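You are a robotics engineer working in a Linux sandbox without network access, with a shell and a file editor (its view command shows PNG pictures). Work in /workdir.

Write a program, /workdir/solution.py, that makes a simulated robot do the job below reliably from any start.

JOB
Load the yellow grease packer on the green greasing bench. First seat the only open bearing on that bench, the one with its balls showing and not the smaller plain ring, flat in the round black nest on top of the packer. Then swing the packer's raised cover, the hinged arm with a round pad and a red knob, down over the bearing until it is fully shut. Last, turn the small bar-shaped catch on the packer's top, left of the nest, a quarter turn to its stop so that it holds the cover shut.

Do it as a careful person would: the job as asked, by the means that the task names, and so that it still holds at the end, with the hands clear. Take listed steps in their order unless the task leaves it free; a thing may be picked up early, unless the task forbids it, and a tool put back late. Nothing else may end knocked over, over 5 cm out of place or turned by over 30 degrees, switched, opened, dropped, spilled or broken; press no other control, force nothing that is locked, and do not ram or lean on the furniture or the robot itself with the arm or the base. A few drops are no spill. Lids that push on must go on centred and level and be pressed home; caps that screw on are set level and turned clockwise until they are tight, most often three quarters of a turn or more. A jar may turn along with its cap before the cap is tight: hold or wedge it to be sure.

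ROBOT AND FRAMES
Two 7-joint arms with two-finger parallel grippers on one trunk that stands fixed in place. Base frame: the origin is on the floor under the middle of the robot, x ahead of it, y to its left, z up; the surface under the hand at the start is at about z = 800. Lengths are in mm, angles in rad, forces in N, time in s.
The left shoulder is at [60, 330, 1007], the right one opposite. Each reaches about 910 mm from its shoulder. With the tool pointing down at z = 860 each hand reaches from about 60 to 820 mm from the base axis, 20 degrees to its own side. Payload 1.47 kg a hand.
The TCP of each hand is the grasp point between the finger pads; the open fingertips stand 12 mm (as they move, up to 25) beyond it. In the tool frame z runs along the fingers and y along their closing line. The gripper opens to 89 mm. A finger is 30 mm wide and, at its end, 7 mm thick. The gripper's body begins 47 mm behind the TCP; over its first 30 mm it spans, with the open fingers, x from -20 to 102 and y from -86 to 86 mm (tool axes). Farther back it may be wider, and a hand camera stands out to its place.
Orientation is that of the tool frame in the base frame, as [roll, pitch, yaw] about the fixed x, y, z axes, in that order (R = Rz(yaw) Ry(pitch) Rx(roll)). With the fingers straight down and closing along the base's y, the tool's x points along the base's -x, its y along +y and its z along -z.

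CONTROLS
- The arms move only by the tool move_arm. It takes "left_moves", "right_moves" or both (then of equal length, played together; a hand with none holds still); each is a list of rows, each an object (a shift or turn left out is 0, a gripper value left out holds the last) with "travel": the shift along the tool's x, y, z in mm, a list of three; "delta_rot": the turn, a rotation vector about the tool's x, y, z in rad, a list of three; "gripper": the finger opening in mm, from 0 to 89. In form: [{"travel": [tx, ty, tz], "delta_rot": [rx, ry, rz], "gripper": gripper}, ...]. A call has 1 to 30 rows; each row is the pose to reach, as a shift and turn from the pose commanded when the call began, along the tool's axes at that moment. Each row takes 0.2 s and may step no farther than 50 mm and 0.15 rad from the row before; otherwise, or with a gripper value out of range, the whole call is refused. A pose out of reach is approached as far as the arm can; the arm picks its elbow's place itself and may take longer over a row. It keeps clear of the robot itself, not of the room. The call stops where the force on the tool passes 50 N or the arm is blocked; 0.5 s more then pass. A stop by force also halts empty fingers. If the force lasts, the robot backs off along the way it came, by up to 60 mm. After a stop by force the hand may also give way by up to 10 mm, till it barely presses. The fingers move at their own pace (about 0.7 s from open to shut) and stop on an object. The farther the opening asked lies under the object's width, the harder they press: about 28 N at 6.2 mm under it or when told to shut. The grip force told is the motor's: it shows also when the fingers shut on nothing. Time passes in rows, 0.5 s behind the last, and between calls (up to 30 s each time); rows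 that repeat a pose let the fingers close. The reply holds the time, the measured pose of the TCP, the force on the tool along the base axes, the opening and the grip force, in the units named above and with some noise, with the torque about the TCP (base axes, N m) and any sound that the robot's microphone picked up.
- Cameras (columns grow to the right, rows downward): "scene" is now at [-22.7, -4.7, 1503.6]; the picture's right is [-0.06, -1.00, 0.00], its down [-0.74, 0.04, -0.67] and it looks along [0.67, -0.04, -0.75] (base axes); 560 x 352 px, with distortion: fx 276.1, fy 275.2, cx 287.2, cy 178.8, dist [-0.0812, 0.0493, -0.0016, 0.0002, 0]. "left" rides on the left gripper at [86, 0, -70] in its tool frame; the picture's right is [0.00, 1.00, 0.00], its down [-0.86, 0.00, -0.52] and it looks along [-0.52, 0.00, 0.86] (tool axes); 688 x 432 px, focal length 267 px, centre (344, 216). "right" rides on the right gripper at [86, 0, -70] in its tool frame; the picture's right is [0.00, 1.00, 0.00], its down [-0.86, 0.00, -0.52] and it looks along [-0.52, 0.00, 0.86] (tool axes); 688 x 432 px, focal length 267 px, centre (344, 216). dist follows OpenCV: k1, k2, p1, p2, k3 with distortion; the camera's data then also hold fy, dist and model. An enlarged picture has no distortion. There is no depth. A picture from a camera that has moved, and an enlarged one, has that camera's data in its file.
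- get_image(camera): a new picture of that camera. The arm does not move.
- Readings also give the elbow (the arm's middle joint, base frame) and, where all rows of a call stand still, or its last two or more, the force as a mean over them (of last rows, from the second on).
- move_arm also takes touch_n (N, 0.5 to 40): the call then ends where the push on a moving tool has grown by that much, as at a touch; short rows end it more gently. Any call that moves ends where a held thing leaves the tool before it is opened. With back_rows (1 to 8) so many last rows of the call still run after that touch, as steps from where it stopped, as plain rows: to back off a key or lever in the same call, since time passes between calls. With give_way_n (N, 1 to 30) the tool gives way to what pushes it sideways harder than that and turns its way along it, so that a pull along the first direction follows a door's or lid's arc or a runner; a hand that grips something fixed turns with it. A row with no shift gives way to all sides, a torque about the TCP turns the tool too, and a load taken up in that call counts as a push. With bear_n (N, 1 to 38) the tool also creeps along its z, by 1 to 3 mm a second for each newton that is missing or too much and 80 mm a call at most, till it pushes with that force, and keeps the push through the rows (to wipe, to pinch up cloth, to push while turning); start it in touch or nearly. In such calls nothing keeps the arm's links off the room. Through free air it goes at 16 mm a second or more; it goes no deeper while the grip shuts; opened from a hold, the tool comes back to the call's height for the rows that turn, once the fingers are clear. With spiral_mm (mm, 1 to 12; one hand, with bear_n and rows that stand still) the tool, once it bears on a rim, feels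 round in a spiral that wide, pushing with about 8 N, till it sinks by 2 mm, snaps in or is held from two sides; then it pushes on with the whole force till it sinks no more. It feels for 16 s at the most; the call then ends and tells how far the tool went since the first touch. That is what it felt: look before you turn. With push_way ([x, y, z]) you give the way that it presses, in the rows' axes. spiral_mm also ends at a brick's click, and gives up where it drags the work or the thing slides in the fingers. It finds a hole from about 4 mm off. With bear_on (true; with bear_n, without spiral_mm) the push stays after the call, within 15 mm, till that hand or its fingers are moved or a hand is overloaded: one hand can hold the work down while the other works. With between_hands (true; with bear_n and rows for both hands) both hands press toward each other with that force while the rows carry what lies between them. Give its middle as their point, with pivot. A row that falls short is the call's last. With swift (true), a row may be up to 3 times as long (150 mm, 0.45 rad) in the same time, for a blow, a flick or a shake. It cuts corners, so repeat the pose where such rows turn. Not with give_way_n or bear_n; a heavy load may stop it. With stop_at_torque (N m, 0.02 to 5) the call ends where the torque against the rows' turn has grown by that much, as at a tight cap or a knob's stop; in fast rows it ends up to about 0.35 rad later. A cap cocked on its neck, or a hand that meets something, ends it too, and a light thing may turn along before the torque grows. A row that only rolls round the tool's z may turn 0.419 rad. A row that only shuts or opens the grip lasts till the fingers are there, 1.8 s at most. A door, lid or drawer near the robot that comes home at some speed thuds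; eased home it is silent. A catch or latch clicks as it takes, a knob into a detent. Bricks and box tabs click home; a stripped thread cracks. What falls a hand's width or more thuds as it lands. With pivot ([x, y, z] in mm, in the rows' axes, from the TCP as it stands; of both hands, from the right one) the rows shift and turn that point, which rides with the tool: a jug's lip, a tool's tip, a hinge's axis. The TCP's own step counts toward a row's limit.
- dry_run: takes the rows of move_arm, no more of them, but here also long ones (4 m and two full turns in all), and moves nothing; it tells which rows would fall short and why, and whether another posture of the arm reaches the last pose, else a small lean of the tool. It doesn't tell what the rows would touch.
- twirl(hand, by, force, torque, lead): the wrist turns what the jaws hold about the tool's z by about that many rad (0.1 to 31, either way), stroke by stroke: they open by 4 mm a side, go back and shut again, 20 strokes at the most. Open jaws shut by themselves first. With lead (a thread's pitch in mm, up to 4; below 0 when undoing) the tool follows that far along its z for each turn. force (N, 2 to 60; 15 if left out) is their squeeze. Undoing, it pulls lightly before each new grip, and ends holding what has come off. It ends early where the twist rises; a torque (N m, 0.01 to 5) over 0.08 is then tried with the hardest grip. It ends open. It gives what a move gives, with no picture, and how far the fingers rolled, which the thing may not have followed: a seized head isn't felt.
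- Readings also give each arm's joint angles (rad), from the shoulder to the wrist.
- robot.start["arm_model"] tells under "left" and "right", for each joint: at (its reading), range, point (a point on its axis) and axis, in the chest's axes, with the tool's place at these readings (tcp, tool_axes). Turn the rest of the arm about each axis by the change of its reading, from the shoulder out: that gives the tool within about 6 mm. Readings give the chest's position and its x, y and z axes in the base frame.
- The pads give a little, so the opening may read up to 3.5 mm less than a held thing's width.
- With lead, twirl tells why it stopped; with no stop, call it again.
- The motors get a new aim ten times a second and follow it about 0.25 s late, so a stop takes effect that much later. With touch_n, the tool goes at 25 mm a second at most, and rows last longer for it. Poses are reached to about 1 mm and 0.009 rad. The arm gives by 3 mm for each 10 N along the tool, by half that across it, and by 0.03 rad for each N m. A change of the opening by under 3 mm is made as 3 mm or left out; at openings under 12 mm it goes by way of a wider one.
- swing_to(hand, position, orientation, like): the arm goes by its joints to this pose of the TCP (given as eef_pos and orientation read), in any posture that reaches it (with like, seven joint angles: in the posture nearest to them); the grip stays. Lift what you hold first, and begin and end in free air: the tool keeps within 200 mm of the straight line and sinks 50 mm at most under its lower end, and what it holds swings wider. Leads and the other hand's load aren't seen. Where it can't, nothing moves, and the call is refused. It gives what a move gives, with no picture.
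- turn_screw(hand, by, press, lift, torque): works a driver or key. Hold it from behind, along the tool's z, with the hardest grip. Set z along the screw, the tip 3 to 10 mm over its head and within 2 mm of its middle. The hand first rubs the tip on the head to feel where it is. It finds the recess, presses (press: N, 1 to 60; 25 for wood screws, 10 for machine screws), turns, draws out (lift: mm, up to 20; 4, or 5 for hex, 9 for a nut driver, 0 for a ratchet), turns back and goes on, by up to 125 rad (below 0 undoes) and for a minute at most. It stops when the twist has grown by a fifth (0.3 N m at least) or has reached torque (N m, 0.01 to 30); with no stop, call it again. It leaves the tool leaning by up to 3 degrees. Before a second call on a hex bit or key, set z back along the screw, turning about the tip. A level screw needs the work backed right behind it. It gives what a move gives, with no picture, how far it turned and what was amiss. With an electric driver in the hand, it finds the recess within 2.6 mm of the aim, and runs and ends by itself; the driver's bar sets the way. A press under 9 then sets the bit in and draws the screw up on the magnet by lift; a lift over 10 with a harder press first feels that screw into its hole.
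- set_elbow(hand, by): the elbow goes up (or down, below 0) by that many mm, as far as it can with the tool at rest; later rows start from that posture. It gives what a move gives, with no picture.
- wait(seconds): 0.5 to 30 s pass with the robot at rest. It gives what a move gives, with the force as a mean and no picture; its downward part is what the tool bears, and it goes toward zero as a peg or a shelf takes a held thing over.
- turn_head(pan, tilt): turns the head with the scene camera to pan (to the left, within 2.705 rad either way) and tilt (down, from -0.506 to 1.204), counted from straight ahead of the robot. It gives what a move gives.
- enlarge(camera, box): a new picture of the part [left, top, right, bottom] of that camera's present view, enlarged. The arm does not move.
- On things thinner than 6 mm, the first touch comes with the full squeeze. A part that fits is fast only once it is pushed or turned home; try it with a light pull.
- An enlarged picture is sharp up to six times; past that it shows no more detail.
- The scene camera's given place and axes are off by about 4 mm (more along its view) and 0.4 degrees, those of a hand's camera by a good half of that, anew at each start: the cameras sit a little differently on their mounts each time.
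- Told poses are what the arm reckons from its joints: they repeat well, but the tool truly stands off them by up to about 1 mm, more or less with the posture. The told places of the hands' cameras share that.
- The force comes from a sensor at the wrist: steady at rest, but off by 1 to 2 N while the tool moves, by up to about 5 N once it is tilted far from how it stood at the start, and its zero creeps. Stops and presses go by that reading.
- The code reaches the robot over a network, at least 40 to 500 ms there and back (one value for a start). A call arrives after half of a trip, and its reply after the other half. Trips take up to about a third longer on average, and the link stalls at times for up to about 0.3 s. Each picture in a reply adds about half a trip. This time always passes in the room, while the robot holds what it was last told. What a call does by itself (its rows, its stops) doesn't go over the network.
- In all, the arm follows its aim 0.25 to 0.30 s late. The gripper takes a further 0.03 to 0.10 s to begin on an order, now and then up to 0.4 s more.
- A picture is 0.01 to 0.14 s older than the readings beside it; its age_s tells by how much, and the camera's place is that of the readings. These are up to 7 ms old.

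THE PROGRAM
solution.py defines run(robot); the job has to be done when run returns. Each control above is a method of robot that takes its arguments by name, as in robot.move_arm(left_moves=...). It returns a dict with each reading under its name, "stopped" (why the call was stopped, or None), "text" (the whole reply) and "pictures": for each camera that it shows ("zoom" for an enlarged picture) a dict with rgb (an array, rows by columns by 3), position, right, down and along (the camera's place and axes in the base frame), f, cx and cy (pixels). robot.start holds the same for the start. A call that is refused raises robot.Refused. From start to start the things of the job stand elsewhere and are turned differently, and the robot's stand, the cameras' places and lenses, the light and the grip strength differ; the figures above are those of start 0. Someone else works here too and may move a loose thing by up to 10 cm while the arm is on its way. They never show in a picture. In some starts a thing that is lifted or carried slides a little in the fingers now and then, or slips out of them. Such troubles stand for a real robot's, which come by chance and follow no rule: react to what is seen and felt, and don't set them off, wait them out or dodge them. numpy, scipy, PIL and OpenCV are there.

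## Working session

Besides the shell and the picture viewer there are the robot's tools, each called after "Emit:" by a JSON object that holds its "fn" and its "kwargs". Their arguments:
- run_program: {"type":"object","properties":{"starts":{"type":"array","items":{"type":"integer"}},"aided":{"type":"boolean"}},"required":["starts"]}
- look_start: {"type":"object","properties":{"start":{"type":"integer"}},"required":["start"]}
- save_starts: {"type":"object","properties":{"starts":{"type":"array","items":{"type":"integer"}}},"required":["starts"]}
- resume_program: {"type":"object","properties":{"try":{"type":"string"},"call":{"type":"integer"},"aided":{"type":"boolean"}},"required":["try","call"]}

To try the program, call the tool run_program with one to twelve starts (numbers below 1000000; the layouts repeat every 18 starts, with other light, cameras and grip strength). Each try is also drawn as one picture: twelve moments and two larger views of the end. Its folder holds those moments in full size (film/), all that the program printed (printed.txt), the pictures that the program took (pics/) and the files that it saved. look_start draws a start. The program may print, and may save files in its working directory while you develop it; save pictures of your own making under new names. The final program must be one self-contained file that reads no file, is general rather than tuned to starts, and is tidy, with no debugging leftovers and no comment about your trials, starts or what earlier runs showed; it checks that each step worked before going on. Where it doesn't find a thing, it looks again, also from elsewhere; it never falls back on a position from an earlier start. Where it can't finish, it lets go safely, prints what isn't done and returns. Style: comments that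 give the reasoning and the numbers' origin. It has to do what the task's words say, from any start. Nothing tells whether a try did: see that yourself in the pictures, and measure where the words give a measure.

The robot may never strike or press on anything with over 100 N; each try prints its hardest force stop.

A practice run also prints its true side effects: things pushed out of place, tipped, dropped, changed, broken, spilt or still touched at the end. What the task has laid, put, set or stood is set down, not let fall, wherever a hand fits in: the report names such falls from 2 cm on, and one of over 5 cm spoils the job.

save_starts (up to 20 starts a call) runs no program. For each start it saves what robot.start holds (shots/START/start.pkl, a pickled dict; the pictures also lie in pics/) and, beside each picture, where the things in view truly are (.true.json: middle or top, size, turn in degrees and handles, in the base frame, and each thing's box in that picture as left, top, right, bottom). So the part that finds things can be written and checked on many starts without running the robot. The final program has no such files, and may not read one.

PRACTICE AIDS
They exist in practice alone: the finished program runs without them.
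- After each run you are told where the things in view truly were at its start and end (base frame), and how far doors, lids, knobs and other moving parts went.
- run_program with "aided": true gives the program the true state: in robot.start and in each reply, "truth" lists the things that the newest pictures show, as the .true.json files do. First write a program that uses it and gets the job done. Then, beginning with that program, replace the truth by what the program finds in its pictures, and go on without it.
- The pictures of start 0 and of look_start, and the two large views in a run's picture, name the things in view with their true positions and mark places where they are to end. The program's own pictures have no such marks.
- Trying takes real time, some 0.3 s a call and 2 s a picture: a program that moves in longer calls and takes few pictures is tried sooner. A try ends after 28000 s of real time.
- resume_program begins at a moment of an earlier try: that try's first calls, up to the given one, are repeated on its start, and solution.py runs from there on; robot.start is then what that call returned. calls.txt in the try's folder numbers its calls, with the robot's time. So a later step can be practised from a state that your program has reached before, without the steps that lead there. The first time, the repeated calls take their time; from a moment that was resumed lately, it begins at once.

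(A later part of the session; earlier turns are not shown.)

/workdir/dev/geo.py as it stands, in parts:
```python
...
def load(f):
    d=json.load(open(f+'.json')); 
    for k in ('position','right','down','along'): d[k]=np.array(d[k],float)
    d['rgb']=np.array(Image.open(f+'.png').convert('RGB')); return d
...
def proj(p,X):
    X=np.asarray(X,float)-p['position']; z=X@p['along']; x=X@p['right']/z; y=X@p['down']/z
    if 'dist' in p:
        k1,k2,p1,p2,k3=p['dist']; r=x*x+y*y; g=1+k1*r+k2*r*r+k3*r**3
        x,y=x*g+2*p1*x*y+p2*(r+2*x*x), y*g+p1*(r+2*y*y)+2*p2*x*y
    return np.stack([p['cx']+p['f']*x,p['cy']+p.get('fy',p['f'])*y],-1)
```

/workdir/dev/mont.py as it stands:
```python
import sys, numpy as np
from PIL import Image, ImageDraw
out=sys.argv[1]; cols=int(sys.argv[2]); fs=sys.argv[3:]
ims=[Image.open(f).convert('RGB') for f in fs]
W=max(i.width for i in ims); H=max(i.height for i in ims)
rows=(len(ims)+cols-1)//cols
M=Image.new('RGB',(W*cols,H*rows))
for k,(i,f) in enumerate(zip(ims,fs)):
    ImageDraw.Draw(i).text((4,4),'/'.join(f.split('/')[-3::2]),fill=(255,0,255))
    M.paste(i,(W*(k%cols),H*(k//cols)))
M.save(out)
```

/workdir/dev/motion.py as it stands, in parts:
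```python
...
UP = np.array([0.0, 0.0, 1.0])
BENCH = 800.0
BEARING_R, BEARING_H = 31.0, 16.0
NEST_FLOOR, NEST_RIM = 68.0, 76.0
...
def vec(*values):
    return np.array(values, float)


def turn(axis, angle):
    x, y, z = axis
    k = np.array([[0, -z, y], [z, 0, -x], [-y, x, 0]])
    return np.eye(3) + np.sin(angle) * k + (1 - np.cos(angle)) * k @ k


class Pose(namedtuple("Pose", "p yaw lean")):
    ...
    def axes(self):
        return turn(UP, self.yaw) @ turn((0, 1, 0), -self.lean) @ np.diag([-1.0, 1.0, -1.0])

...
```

```bash
cd /workdir; d=runs/008_start8/pics; ls $d/*png | xargs -n1 basename | tr '\n' ' '; z=($(ls $d/*zoom.png)); r=($(ls $d/*right.png)); python3 dev/mont.py pics/m1.png 2 ${r[2]} ${z[0]} ${z[1]} ${z[4]} ${z[-1]} ${r[-1]}
```

```text
000_left.png 000_right.png 000_scene.png 004_right.png 006_right.png 007_zoom.png 010_right.png 013_zoom.png 016_zoom.png 018_zoom.png 021_zoom.png 025_zoom.png 033_zoom.png 041_zoom.png 049_zoom.png 057_zoom.png 063_zoom.png 070_zoom.png 076_zoom.png 084_zoom.png 091_zoom.png 093_right.png 
```

View /workdir/pics/m1.png

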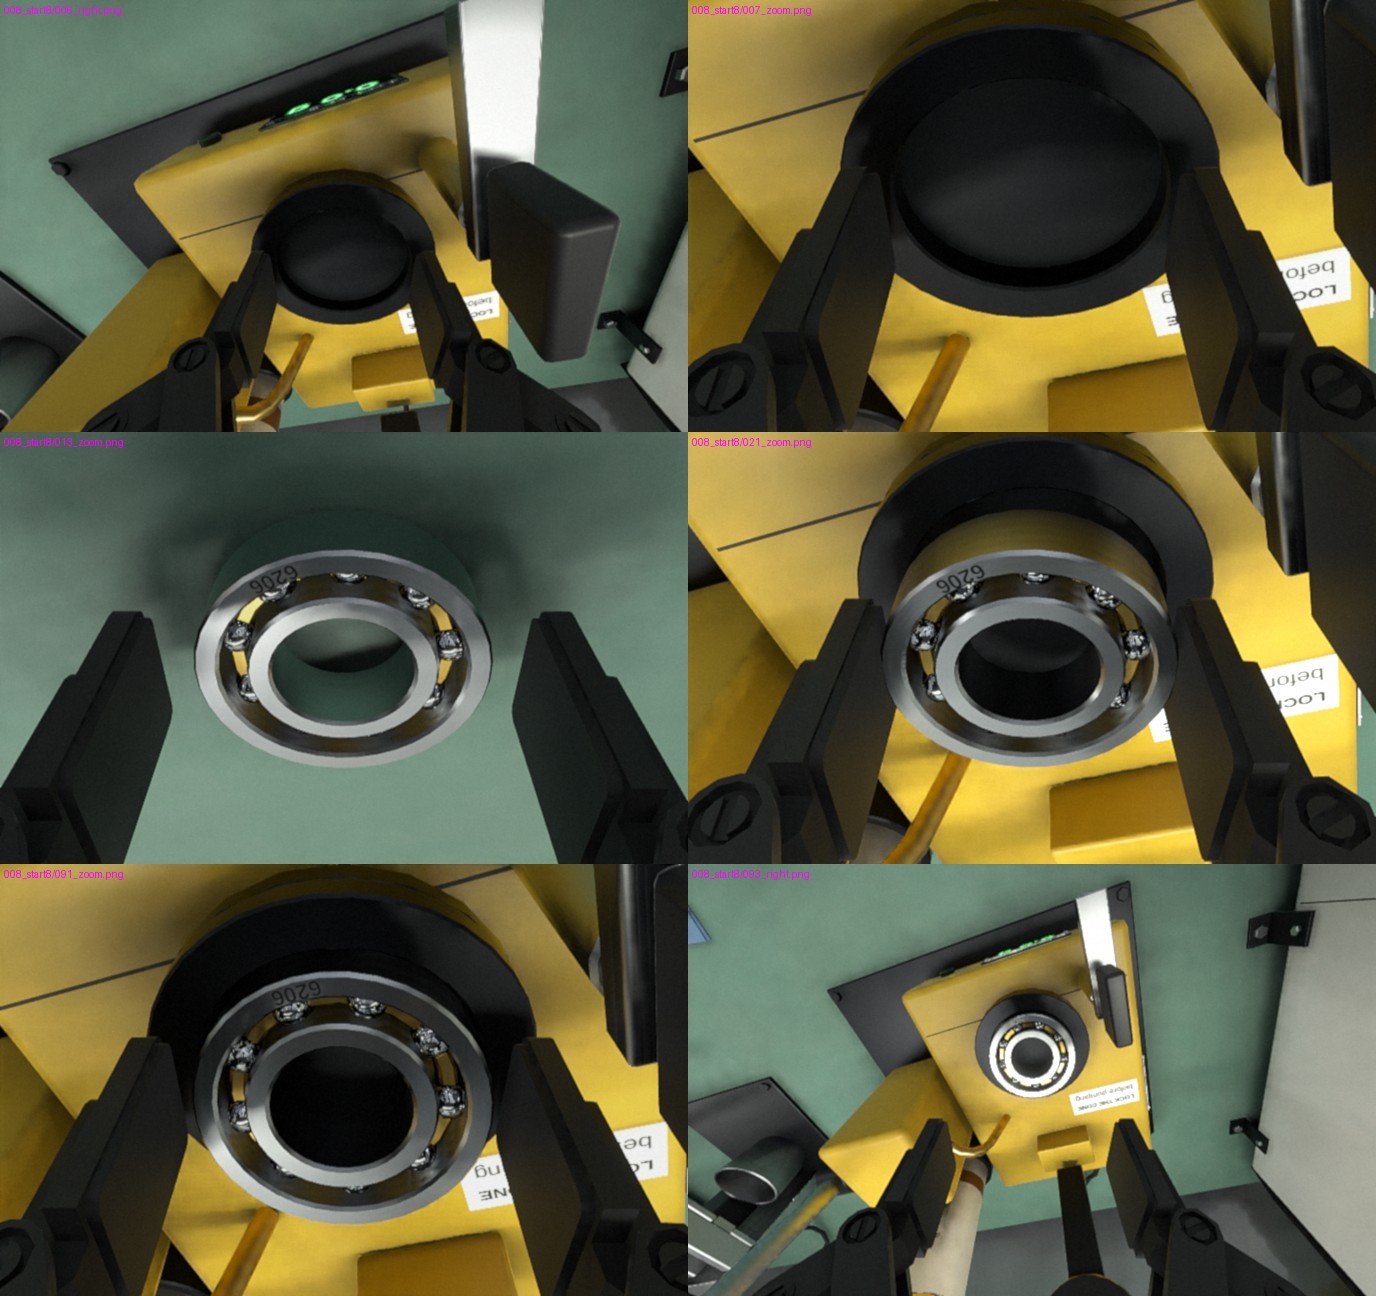

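```bash
cd /workdir; cat > /tmp/a.py <<'EOF'
import sys; sys.path.insert(0,'dev')
from geo import *
outs=[]
for n,C,rs in (('013_zoom',(378,-21,816),(15,20,26,31)),('010_right',(378,-21,816),(15,20,26,31)),('007_zoom',(615,-25,876),(31.5,42.5))):
    p=load('runs/008_start8/pics/'+n); s=6
    a,b=np.meshgrid(np.arange(-48,48,1/s),np.arange(-48,48,1/s))
    X=np.array(C,float)+np.stack([b,a,0*a],-1)
    uv=proj(p,X).astype(np.float32)-0.5
    im=cv2.remap(p['rgb'],uv[...,0],uv[...,1],cv2.INTER_CUBIC)
    im=(255*(im/255.)**0.55).astype(np.uint8)
    for k in range(-40,41,10):
        cv2.line(im,((k+48)*s,0),((k+48)*s,999),(0,120,255),1); cv2.line(im,(0,(k+48)*s),(999,(k+48)*s),(0,120,255),1)
    outs.append(im)
Image.fromarray(np.hstack(outs)).save('pics/m1.png')
print(open('runs/008_start8/pics/013_zoom.json').read(), open('runs/008_start8/pics/010_right.json').read())
EOF
python3 /tmp/a.py
```

```text
{"position": [295.5, 4.1, 900.0], "right": [0.2994, 0.9541, -0.0018], "down": [0.8162, -0.2552, 0.5183], "along": [0.4942, -0.1566, -0.8552], "f": 548.5, "cx": 344.0, "cy": 94.6, "age_s": 0.054} {"position": [295.8, 3.0, 990.8], "right": [0.2915, 0.9566, 0.005], "down": [0.8168, -0.2516, 0.5193], "along": [0.4979, -0.1474, -0.8546], "f": 266.6, "cx": 344.0, "cy": 216.0, "age_s": 0.035}
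```

View /workdir/pics/m1.png

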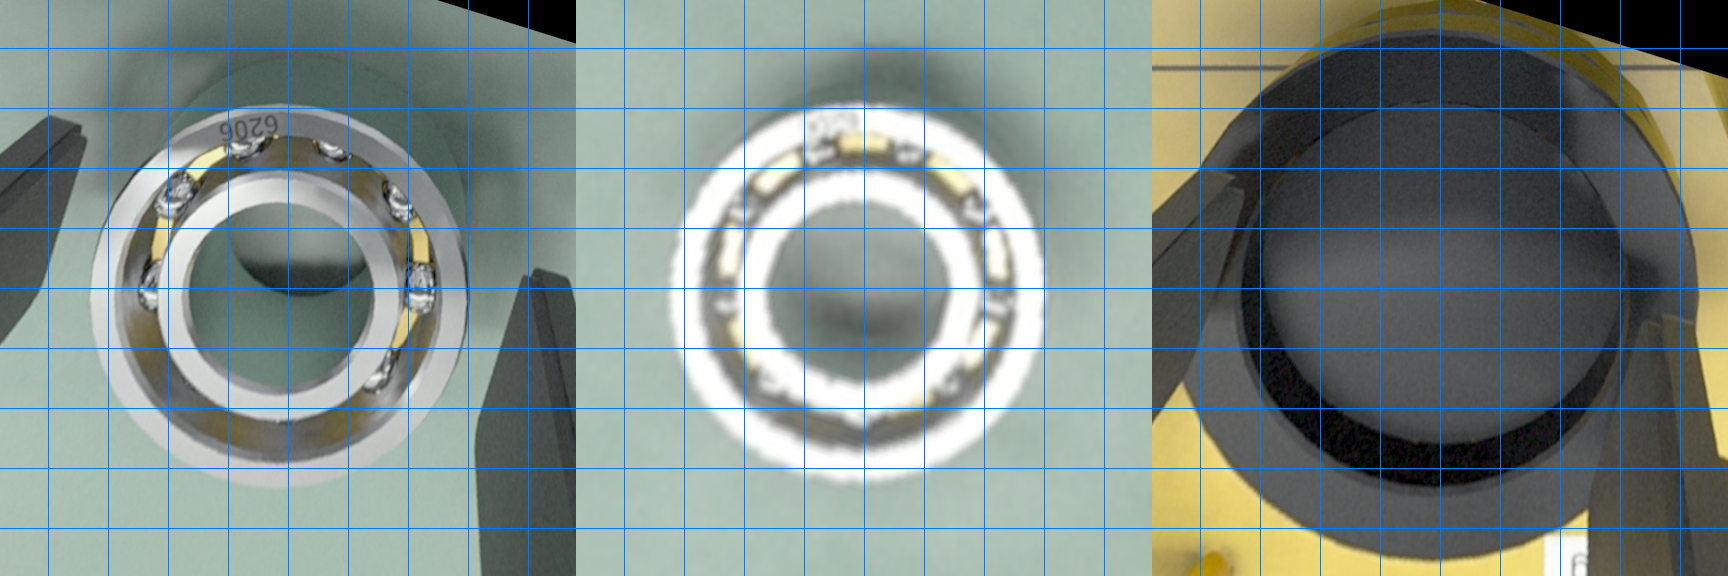

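```bash
cd /workdir; cat > dev/vision.py <<'EOF'
BEARING_EDGES = (15.3, 20.0, 26.4, 30.8)
RING_R = 21.0
NEST_R = 43.0

Face = namedtuple("Face", "centre normal")


def unit(v):
    return v / np.linalg.norm(v)


def basis(normal):
    first = unit(np.cross((0, 1, 0), normal))
    return first, np.cross(normal, first)


class Picture:
    def __init__(self, data):
        self.rgb = np.asarray(data["rgb"], np.float32)
        self.eye = np.array(data["position"], float)
        self.axes = np.array([data["right"], data["down"], data["along"]], float)
        self.focal = vec(data["f"], data.get("fy", data["f"]))
        self.middle = vec(data["cx"], data["cy"])
        self.dist = data.get("dist", (0, 0, 0, 0, 0))

    def pixel(self, points):
        seen = (points - self.eye) @ self.axes.T
        x, y = np.moveaxis(seen[..., :2] / np.maximum(seen[..., 2:], 1.0), -1, 0).clip(-3, 3)
        k1, k2, p1, p2, k3 = self.dist
        r2 = x * x + y * y
        gain = 1 + r2 * (k1 + r2 * (k2 + r2 * k3))
        bent = np.stack([x * gain + 2 * p1 * x * y + p2 * (r2 + 2 * x * x),
                         y * gain + 2 * p2 * x * y + p1 * (r2 + 2 * y * y)], -1)
        return self.middle + self.focal * bent

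    def scale(self, point):
        return self.focal[0] / np.linalg.norm(point - self.eye)

    def colours(self, points, blur=0.0):
        sigma = blur * self.scale(points.reshape(-1, 3).mean(0))
        rgb = cv2.GaussianBlur(self.rgb, (0, 0), sigma) if sigma > 0.4 else self.rgb
        at = (self.pixel(points) - 0.5).astype(np.float32).reshape(-1, points.shape[-2], 2)
        found = cv2.remap(rgb, at, None, cv2.INTER_LINEAR, borderValue=(np.nan,) * 3)
        return found.reshape(points.shape)


def grid(centre, normal, half_x, half_y, pitch):
    first, second = basis(normal)
    a, b = (np.arange(-(half // pitch), half // pitch + 1) * pitch for half in (half_x, half_y))
    return centre + a[:, None, None] * first + b[None, :, None] * second


def band(low, high, pitch):
    a = np.arange(-(high // pitch) - 1, high // pitch + 2) * pitch
    place = a[:, None] + 1j * a[None, :]
    weight = np.clip(np.minimum(np.abs(place) - low, high - np.abs(place)) / pitch + 0.5, 0, 1)
    return (weight / weight.sum()).astype(np.float32), np.angle(place).astype(np.float32)


def roundness(picture, points, pitch, bands):
    view = np.sqrt(picture.colours(points, 0.4 * pitch))
    across, along = np.gradient(view, axis=(0, 1))
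    floor = (across ** 2 + along ** 2).sum(2) + 0.15
    cosine = np.nan_to_num((across ** 2 - along ** 2).sum(2) / floor)
    sine = np.nan_to_num(2 * (across * along).sum(2) / floor)
    scores = []
    for low, high in bands:
        weight, angle = band(low, high, pitch)
        scores.append(cv2.filter2D(cosine, -1, weight * np.cos(2 * angle), borderType=cv2.BORDER_CONSTANT)
                      + cv2.filter2D(sine, -1, weight * np.sin(2 * angle), borderType=cv2.BORDER_CONSTANT))
    return scores


def peak(score, points):
    at = np.unravel_index(np.argmax(score), score.shape)
    return score[at], points[at]


def fit_circles(picture, face, radii, reaches, strength, level=False):
    angles = np.linspace(0, 2 * np.pi, 90, endpoint=False)
    blur = max(0.25, 0.6 / picture.scale(face.centre))
    for reach in reaches:
        first, second = basis(face.normal)
        outward = np.outer(np.cos(angles), first) + np.outer(np.sin(angles), second)
        steps = np.linspace(-reach, reach, 41)
        points = face.centre + (np.array(radii)[:, None, None] + steps)[..., None] * outward[:, None]
        edge = np.nan_to_num(strength(picture.colours(points, blur))) / (steps[1] - steps[0])
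        best = edge.argmax(2)
        ring, spoke = np.nonzero((best > 0) & (best < 40) & (edge.max(2) > 0.25 * np.median(edge.max(2)) + 1e-6))
        if len(ring) < 30 * len(radii):
            return face, 0.0
        rays, wanted = points[ring, spoke, best[ring, spoke]] - picture.eye, np.array(radii)[ring]

        def moved(change, start=face):
            tilt = 0 if level else (change[3] * first + change[4] * second) / BEARING_R
            return Face(start.centre + change[:3], unit(start.normal + tilt))

        def misses(change):
            centre, normal = moved(change)
            hits = picture.eye + rays * ((centre - picture.eye) @ normal / (rays @ normal))[:, None]
            return np.linalg.norm(hits - centre, axis=1) - wanted

        result = least_squares(misses, np.zeros(3 if level else 5), loss="cauchy", f_scale=reach / 5, max_nfev=30)
        face = moved(result.x)
    return face, np.sum(np.abs(result.fun) < 0.6) / (len(radii) * len(angles))


def any_edge(colours):
    return np.linalg.norm(np.gradient(np.sqrt(colours), axis=-2), axis=-1)


def yellowness(colours):
    red, green, blue = np.moveaxis(colours, -1, 0)
    return (np.minimum(red, 1.3 * green) - blue) / (red + blue + 30)


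def into_yellow(colours):
    return np.gradient(yellowness(colours), axis=-1)


def spot_nest(picture):
    pitch = 3.0
    points = grid(vec(600, 0, BENCH + NEST_RIM - 4), UP, 330, 480, pitch)
    view = np.nan_to_num(picture.colours(points))
    yellow = (yellowness(view) > 0.25).astype(np.float32)
    black = ((view.max(2) < 0.6 * np.median(view[yellow > 0].max(1))) & (yellow == 0)).astype(np.float32)
    score = cv2.filter2D(yellow, -1, band(50, 66, pitch)[0]) * cv2.filter2D(black, -1, band(-9, 42, pitch)[0])
    return peak(score, points)


def plate_heading(picture, nest, around, spread):
    foot = vec(nest[0], nest[1], BENCH + 2)
    depths, places = np.arange(-100, -70, 0.5), np.linspace(-165, 95, 66)
    scores = []
    headings = around + np.linspace(-spread, spread, 61)
    for heading in headings:
        ahead, left, _ = turn(UP, heading).T
        colours = picture.colours(foot + depths[:, None, None] * ahead + places[:, None] * left)
        green = np.nan_to_num(colours[..., 1] - colours[..., 0]).clip(0, None).mean(1)
        scores.append((green[:-5] - green[5:]).max())
    return headings[np.argmax(scores)]


def spot_rings(picture, points, pitch):
    inner, outer = roundness(picture, points, pitch, ((13.5, 22), (24.5, 32.5)))
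    return np.minimum(inner, outer), inner - np.maximum(outer, 0)
EOF
cat > dev/t_head.py <<'EOF'
import sys,pickle,json,time; sys.path.insert(0,'dev')
exec(open('dev/motion.py').read()); exec(open('dev/vision.py').read())
np.set_printoptions(suppress=True,precision=1,linewidth=200)
for i in range(18):
    st=pickle.load(open(f'shots/{i}/start.pkl','rb')); P=Picture(st['pictures']['scene'])
    T={t['name']:t for t in json.load(open(f'shots/{i}/pics/000_scene.true.json'))['things']}
    N=np.array(T['grease packer nest']['top']); B=np.array(T['open bearing']['centre'])
    s,n=spot_nest(P); h=plate_heading(P,n,0,0.7); h=plate_heading(P,n,h,0.05)
    pts=grid(vec(n[0]-60,n[1],814),UP,340,700,2.5)
    a,b=roundness(P,pts,2.5,((12,24),(24,35)))
    out=[]
    for sc in (np.minimum(a,b)+0.0,a+b):
      o=[]
      for k in range(4):
        v,p=peak(sc,pts); sc[np.linalg.norm(pts-p,axis=2)<40]=-1
        o.append(f"{v:.2f}"+('B' if np.linalg.norm(p-B)<20 else f'({p[0]:.0f},{p[1]:.0f})'))
      out.append(' '.join(o))
    print(i,f'{s:.2f}',(n-N)[:2],f'{np.degrees(h):.1f}',' | '.join(out))
EOF
time python3 dev/t_head.py
```

```text
0 0.74 [-9.  4.] -0.6 0.80B 0.35(358,-1) 0.30(711,334) 0.29(564,-81) | 1.60B 0.98(368,2) 0.70(861,-548) 0.62(714,334)
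1 0.75 [-9. -2.] 0.1 0.75B 0.32(731,-412) 0.30(358,190) 0.29(708,310) | 1.54B 0.74(368,190) 0.70(736,-412) 0.67(711,313)
2 0.75 [-9.  4.] 0.1 0.65B 0.34(358,76) 0.30(706,326) 0.26(564,-81) | 1.37B 0.98(366,72) 0.65(708,326) 0.64(561,2)
3 0.73 [0. 0.] 0.5 0.71B 0.34(728,265) 0.32(570,-140) 0.32(750,-535) | 1.46B 0.77(730,270) 0.77(368,188) 0.74(742,-532)
4 0.72 [-5.  1.] 0.3 0.66B 0.38(412,91) 0.34(788,326) 0.34(618,-6) | 1.41B 1.09(420,96) 0.79(620,-4) 0.71(790,328)
5 0.72 [-3.  1.] 0.8 0.36B 0.30(714,318) 0.30(364,304) 0.28(567,34) | 0.85(370,311) 0.73B 0.70(720,321) 0.64(570,44)
6 0.77 [-8.  7.] 0.3 0.51B 0.36(617,-78) 0.35(407,282) 0.33(617,4) | 1.05B 0.90(417,284) 0.78(617,7) 0.72(617,-78)
7 0.75 [-6.  1.] 0.6 0.45B 0.34(452,136) 0.31(704,328) 0.27(856,-174) | 1.01B 0.97(459,141) 0.71(709,328) 0.63(729,-472)
8 0.74 [3. 4.] 0.1 0.65B 0.32(370,246) 0.29(748,-478) 0.28(748,-344) | 1.37B 0.99(376,246) 0.70(746,-476) 0.67(723,326)
9 0.75 [-6. -4.] 0.8 0.71B 0.33(356,1) 0.28(702,391) 0.28(856,-122) | 1.46B 0.96(366,-2) 0.66(869,-502) 0.61(562,94)
10 0.76 [5. 1.] -0.1 0.73B 0.38(315,-16) 0.34(822,-554) 0.32(688,-472) | 1.50B 1.03(325,-16) 0.81(820,-559) 0.76(682,-472)
11 0.78 [6. 5.] 0.1 0.74B 0.44(321,192) 0.28(574,-30) 0.27(574,52) | 1.49B 1.04(328,198) 0.68(574,58) 0.63(576,102)
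12 0.73 [-3.  4.] 0.6 0.71B 0.33(362,182) 0.32(710,322) 0.27(567,-81) | 1.47B 0.93(370,176) 0.70(712,324) 0.61(570,46)
13 0.76 [-6.  0.] -0.6 0.67B 0.38(279,82) 0.31(719,250) 0.28(742,-472) | 1.44B 0.98(289,85) 0.72(722,252) 0.65(566,-58)
14 0.79 [-4.  1.] 0.0 0.70B 0.39(311,18) 0.31(654,351) 0.27(816,-546) | 1.47B 1.00(318,21) 0.66(811,-549) 0.64(651,351)
15 0.78 [ -5. -13.] 0.4 0.61B 0.35(408,37) 0.31(618,-46) 0.29(735,-413) | 1.28B 0.92(420,37) 0.73(730,-416) 0.67(618,42)
16 0.77 [-4. -1.] 0.0 0.49B 0.33(824,444) 0.30(311,246) 0.27(641,386) | 0.99B 0.75(318,252) 0.69(824,444) 0.58(631,16)
17 0.73 [-6.  7.] -0.6 0.60B 0.32(424,150) 0.31(856,-470) 0.29(704,327) | 1.25B 0.93(432,144) 0.67(869,-558) 0.65(862,-473)
real	0m5.769s
user	0m5.282s
sys	0m0.335s
```

```bash
cd /workdir && ls && ls dev runs && cat dev/motion.py
```

```text
dev
pics
runs
shots
solution.py
start0
dev:
base.py
geo.py
model.py
mont.py
motion.py
t_head.py
vision.py

runs:
002_start0
003_start7
004_start0
005_start0
006_start0
007_start0
008_start8
009_start8
import itertools
from collections import namedtuple

import cv2
import numpy as np
from scipy.ndimage import map_coordinates
from scipy.optimize import least_squares
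from scipy.spatial.transform import Rotation

UP = np.array([0.0, 0.0, 1.0])
BENCH = 800.0
BEARING_R, BEARING_H = 31.0, 16.0
NEST_FLOOR, NEST_RIM = 68.0, 76.0
FIXTURES = {
    "plate": (-86, 186, -176, 106, 5),
    "body": (-64, 161, -84, 81, 60),
    "catch": (-83, -17, 45, 61, 144),
    "pipe": (45, 85, -90, -38, 125),
    "pump": (10, 95, -160, -88, 142),
    "cartridge": (105, 170, -158, -92, 175),
    "lever": (-15, 65, -192, -158, 345),
    "nest": (-43, 43, -43, 43, 76),
    "cover": (105, 182, -32, 32, 296),
    "freezer": (-90, 280, 223, 680, 365),
    "freezer foot": (-32, -5, 193, 225, 30),
    "freezer back foot": (200, 230, 193, 225, 30),
    "freezer switch": (-120, -88, 243, 287, 222),
    "freezer handle": (-143, -88, 333, 357, 268),
    "dispenser": (-20, 130, -450, -300, 290),
    "balance": (-110, 280, -800, -500, 340),
}


class Trouble(Exception):
    pass


def vec(*values):
    return np.array(values, float)


def turn(axis, angle):
    x, y, z = axis
    k = np.array([[0, -z, y], [z, 0, -x], [-y, x, 0]])
    return np.eye(3) + np.sin(angle) * k + (1 - np.cos(angle)) * k @ k


class Pose(namedtuple("Pose", "p yaw lean")):
    @property
    def axes(self):
        return turn(UP, self.yaw) @ turn((0, 1, 0), -self.lean) @ np.diag([-1.0, 1.0, -1.0])

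    def shifted(self, by):
        return self._replace(p=self.p + by)

    def backed(self, by):
        return self.shifted(-by * self.axes[:, 2])

    def at_height(self, z):
        return self.shifted((z - self.p[2]) * UP)


def between(a, b, step):
    count = max(np.linalg.norm(b.p - a.p) / step, np.hypot(b.yaw - a.yaw, b.lean - a.lean) / 0.12, 1)
    shares = np.linspace(0, 1, int(np.ceil(count)) + 1)[1:]
    return [Pose(*(u + s * (v - u) for u, v in zip(a, b))) for s in shares]


def tip_length(opening):
    return np.interp(opening, [0, 22, 40, 58, 68, 76, 89], [25, 25.3, 24.5, 22, 19.6, 17.1, 12.6])


def hand_balls(opening):
    tip, half = tip_length(opening), opening / 2
    balls = [(91, 0, -79, 21), (68, 0, -97, 10), (50, 0, -110, 10)]
    balls += [(-46, 0, z, 21) for z in (-90, -106)]
    balls += [(0, 0, z, 42) for z in (-165, -195, -220)] + [(0, -48, -165, 12)]
    for s in (-1, 1):
        balls += [(x, s * (half + 3.5), tip - 3.5, 3.5) for x in (-11.5, 0, 11.5)]
        balls += [(x, s * (half + 7), tip - d, 7) for x in (-9, 9) for d in (16, 27, 38)]
        balls += [(0, s * (half + y), tip - d, 10) for y, d in ((13, 49), (24, 62), (35, 75))]
        balls += [(x, s * 36, z, 18) for x in (-16, 16) for z in (-63, -85)]
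        balls += [(0, s * 18, z, 39) for z in (-90, -115, -135)]
    return np.array(balls, float)


class Packer:
    def __init__(self, x, y, yaw):
        self.origin, self.yaw, self.axes = vec(x, y, BENCH), yaw, turn(UP, yaw)
        self.boxes = dict(FIXTURES)

    def place(self, *local):
        return self.origin + np.asarray(local, float) @ self.axes.T

    def local(self, points):
        return (points - self.origin) @ self.axes

    def clearance(self, balls, ignore=()):
        boxes = np.array([box for name, box in self.boxes.items() if name not in ignore], float)
        p = self.local(balls[:, :3])[:, None]
        low, high = np.c_[boxes[:, 0], boxes[:, 2], np.zeros(len(boxes))], boxes[:, [1, 3, 4]]
        gaps = np.linalg.norm(p - np.clip(p, low, high), axis=2) - balls[:, 3:]
        return gaps.min()


class Hand:
    def __init__(self, robot, side):
        self.robot, self.side, self.sign = robot, side, 1 if side == "left" else -1
        model, chest = robot.start["arm_model"][side], np.array(robot.start["chest position"])
        self.rest, self.limits = np.array(model["at"]), np.array(model["range"])
        self.joint_points = np.array(model["point"]) + chest
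        self.joint_axes = np.array([a / np.linalg.norm(a) for a in np.array(model["axis"])])
        self.rest_tcp, self.rest_axes = np.array(model["tcp"]) + chest, np.array(model["tool_axes"]).T
        self.pose = Pose(self.rest_tcp, 0.0, 0.0)
        self.home = Pose(vec(270, self.sign * 420, 1180), self.sign * 0.9, 0.0)
        self.note(robot.start, 0.0)

    def note(self, reply, yaw):
        self.reply = reply
        self.axes = Rotation.from_euler("xyz", reply[f"{self.side}_orientation"]).as_matrix()
        closing = np.arctan2(-self.axes[0, 1], self.axes[1, 1])
        yaw += (closing - yaw + np.pi) % (2 * np.pi) - np.pi
        lean = np.arctan2(-self.axes[2, 0], -self.axes[2, 2])
        self.pose = Pose(np.array(reply[f"{self.side}_eef_pos"], float), yaw, lean)
        self.joints = np.array(reply[f"{self.side}_joint angles"], float)
        self.opening = reply[f"{self.side}_gripper_width"]
        self.squeeze = reply[f"{self.side}_grip_force"]
        self.force = np.array(reply.get(f"{self.side}_mean force", reply[f"{self.side}_contact_force"]), float)

    def forward(self, joints):
        rot, shift, points, axes = np.eye(3), np.zeros(3), [], []
        for point, axis, angle in zip(self.joint_points, self.joint_axes, joints - self.rest):
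            points.append(rot @ point + shift)
            axes.append(rot @ axis)
            own = turn(axis, angle)
            shift, rot = shift + rot @ (point - own @ point), rot @ own
        return rot @ self.rest_tcp + shift, rot @ self.rest_axes, np.array(points), np.array(axes)

    def solve(self, joints, pose):
        joints, goal = joints.copy(), pose.axes
        for _ in range(12):
            tcp, axes, points, spins = self.forward(joints)
            error = np.r_[(pose.p - tcp) / 300, np.cross(axes.T, goal.T).sum(0) / 2]
            if np.abs(error).max() < 3e-3:
                stretch = np.linalg.norm(points[4] - points[0])
                inside = np.all((joints > self.limits[:, 0] + 0.03) & (joints < self.limits[:, 1] - 0.03))
                return joints if inside and stretch < 640 else None
            jac = np.vstack([np.cross(spins, tcp - points).T / 300, spins.T])
            joints += jac.T @ np.linalg.solve(jac @ jac.T + 1e-3 * np.eye(6), error)
        return None

    def arm_balls(self, joints):
        _, _, points, spins = self.forward(joints)
        wrist, flange = points[4], points[6]
        fore = spins[4] * np.sign(spins[4] @ (points[3] - wrist))
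        crown = flange + (wrist - flange) @ spins[6] * spins[6]
        balls = [(*(wrist + d * fore), 48) for d in range(0, 350, 50)]
        balls += [(*(wrist + d * fore + s * spins[5]), 40) for d in (0, 55, 110) for s in (-50, 50)]
        return np.array(balls + [(*crown, 46), (*((crown + wrist) / 2), 46)])

    def room(self, packer, stops, opening, ignore=(), start=None):
        pose, joints = start or (self.pose, self.joints)
        shape, least = hand_balls(opening), np.inf
        for stop in stops:
            for row in between(pose, stop, 20):
                joints = self.solve(joints, row)
                if joints is None:
                    return -np.inf, None
                hand = np.c_[row.p + shape[:, :3] @ row.axes.T, shape[:, 3]]
                least = min(least, packer.clearance(hand, ignore), packer.clearance(self.arm_balls(joints)) - 10)
            pose = stop
        return least, (pose, joints)

    def play(self, poses, grip=None, **options):
        while poses:
            batch, poses = poses[:22], poses[22:]
            rows = [{"travel": (self.axes.T @ (pose.p - self.pose.p)).tolist(),
                     "delta_rot": Rotation.from_matrix(self.axes.T @ pose.axes).as_rotvec().tolist()}
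                    for pose in batch]
            if grip is not None:
                rows[0]["gripper"] = float(grip)
            reply = self.robot.move_arm(**{f"{self.side}_moves": rows}, **options)
            self.note(reply, batch[-1].yaw if not reply["stopped"] else (self.pose.yaw + batch[-1].yaw) / 2)
            LOG(self, batch[-1], reply)
            if reply["stopped"]:
                return reply["stopped"]
            if poses and np.linalg.norm(self.pose.p - batch[-1].p) > 10:
                return "out of reach"
        return None

    def move(self, *stops, step=35, **options):
        poses, last = [], self.pose
        for stop in stops:
            poses += between(last, stop, step)
            last = stop
        return self.play(poses, **options)

    def grip(self, opening):
        reply = self.robot.move_arm(**{f"{self.side}_moves": [{"gripper": float(opening)}] * 3})
        self.note(reply, self.pose.yaw)
        LOG(self, self.pose, reply)


def LOG(h, goal, r):
    print(f"{r['t']:6.1f} {h.side[0]} goal", goal.p.round(1), round(goal.yaw, 2), round(goal.lean, 2), "err", (h.pose.p - goal.p).round(1),
          "F", h.force.round(1), "w", h.opening, h.squeeze, "j3,7", h.joints[[2, 6]], (r["stopped"] or "")[:110],
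          {k: v for k, v in r.items() if "heard" in k or "reach" in k} or "")
```

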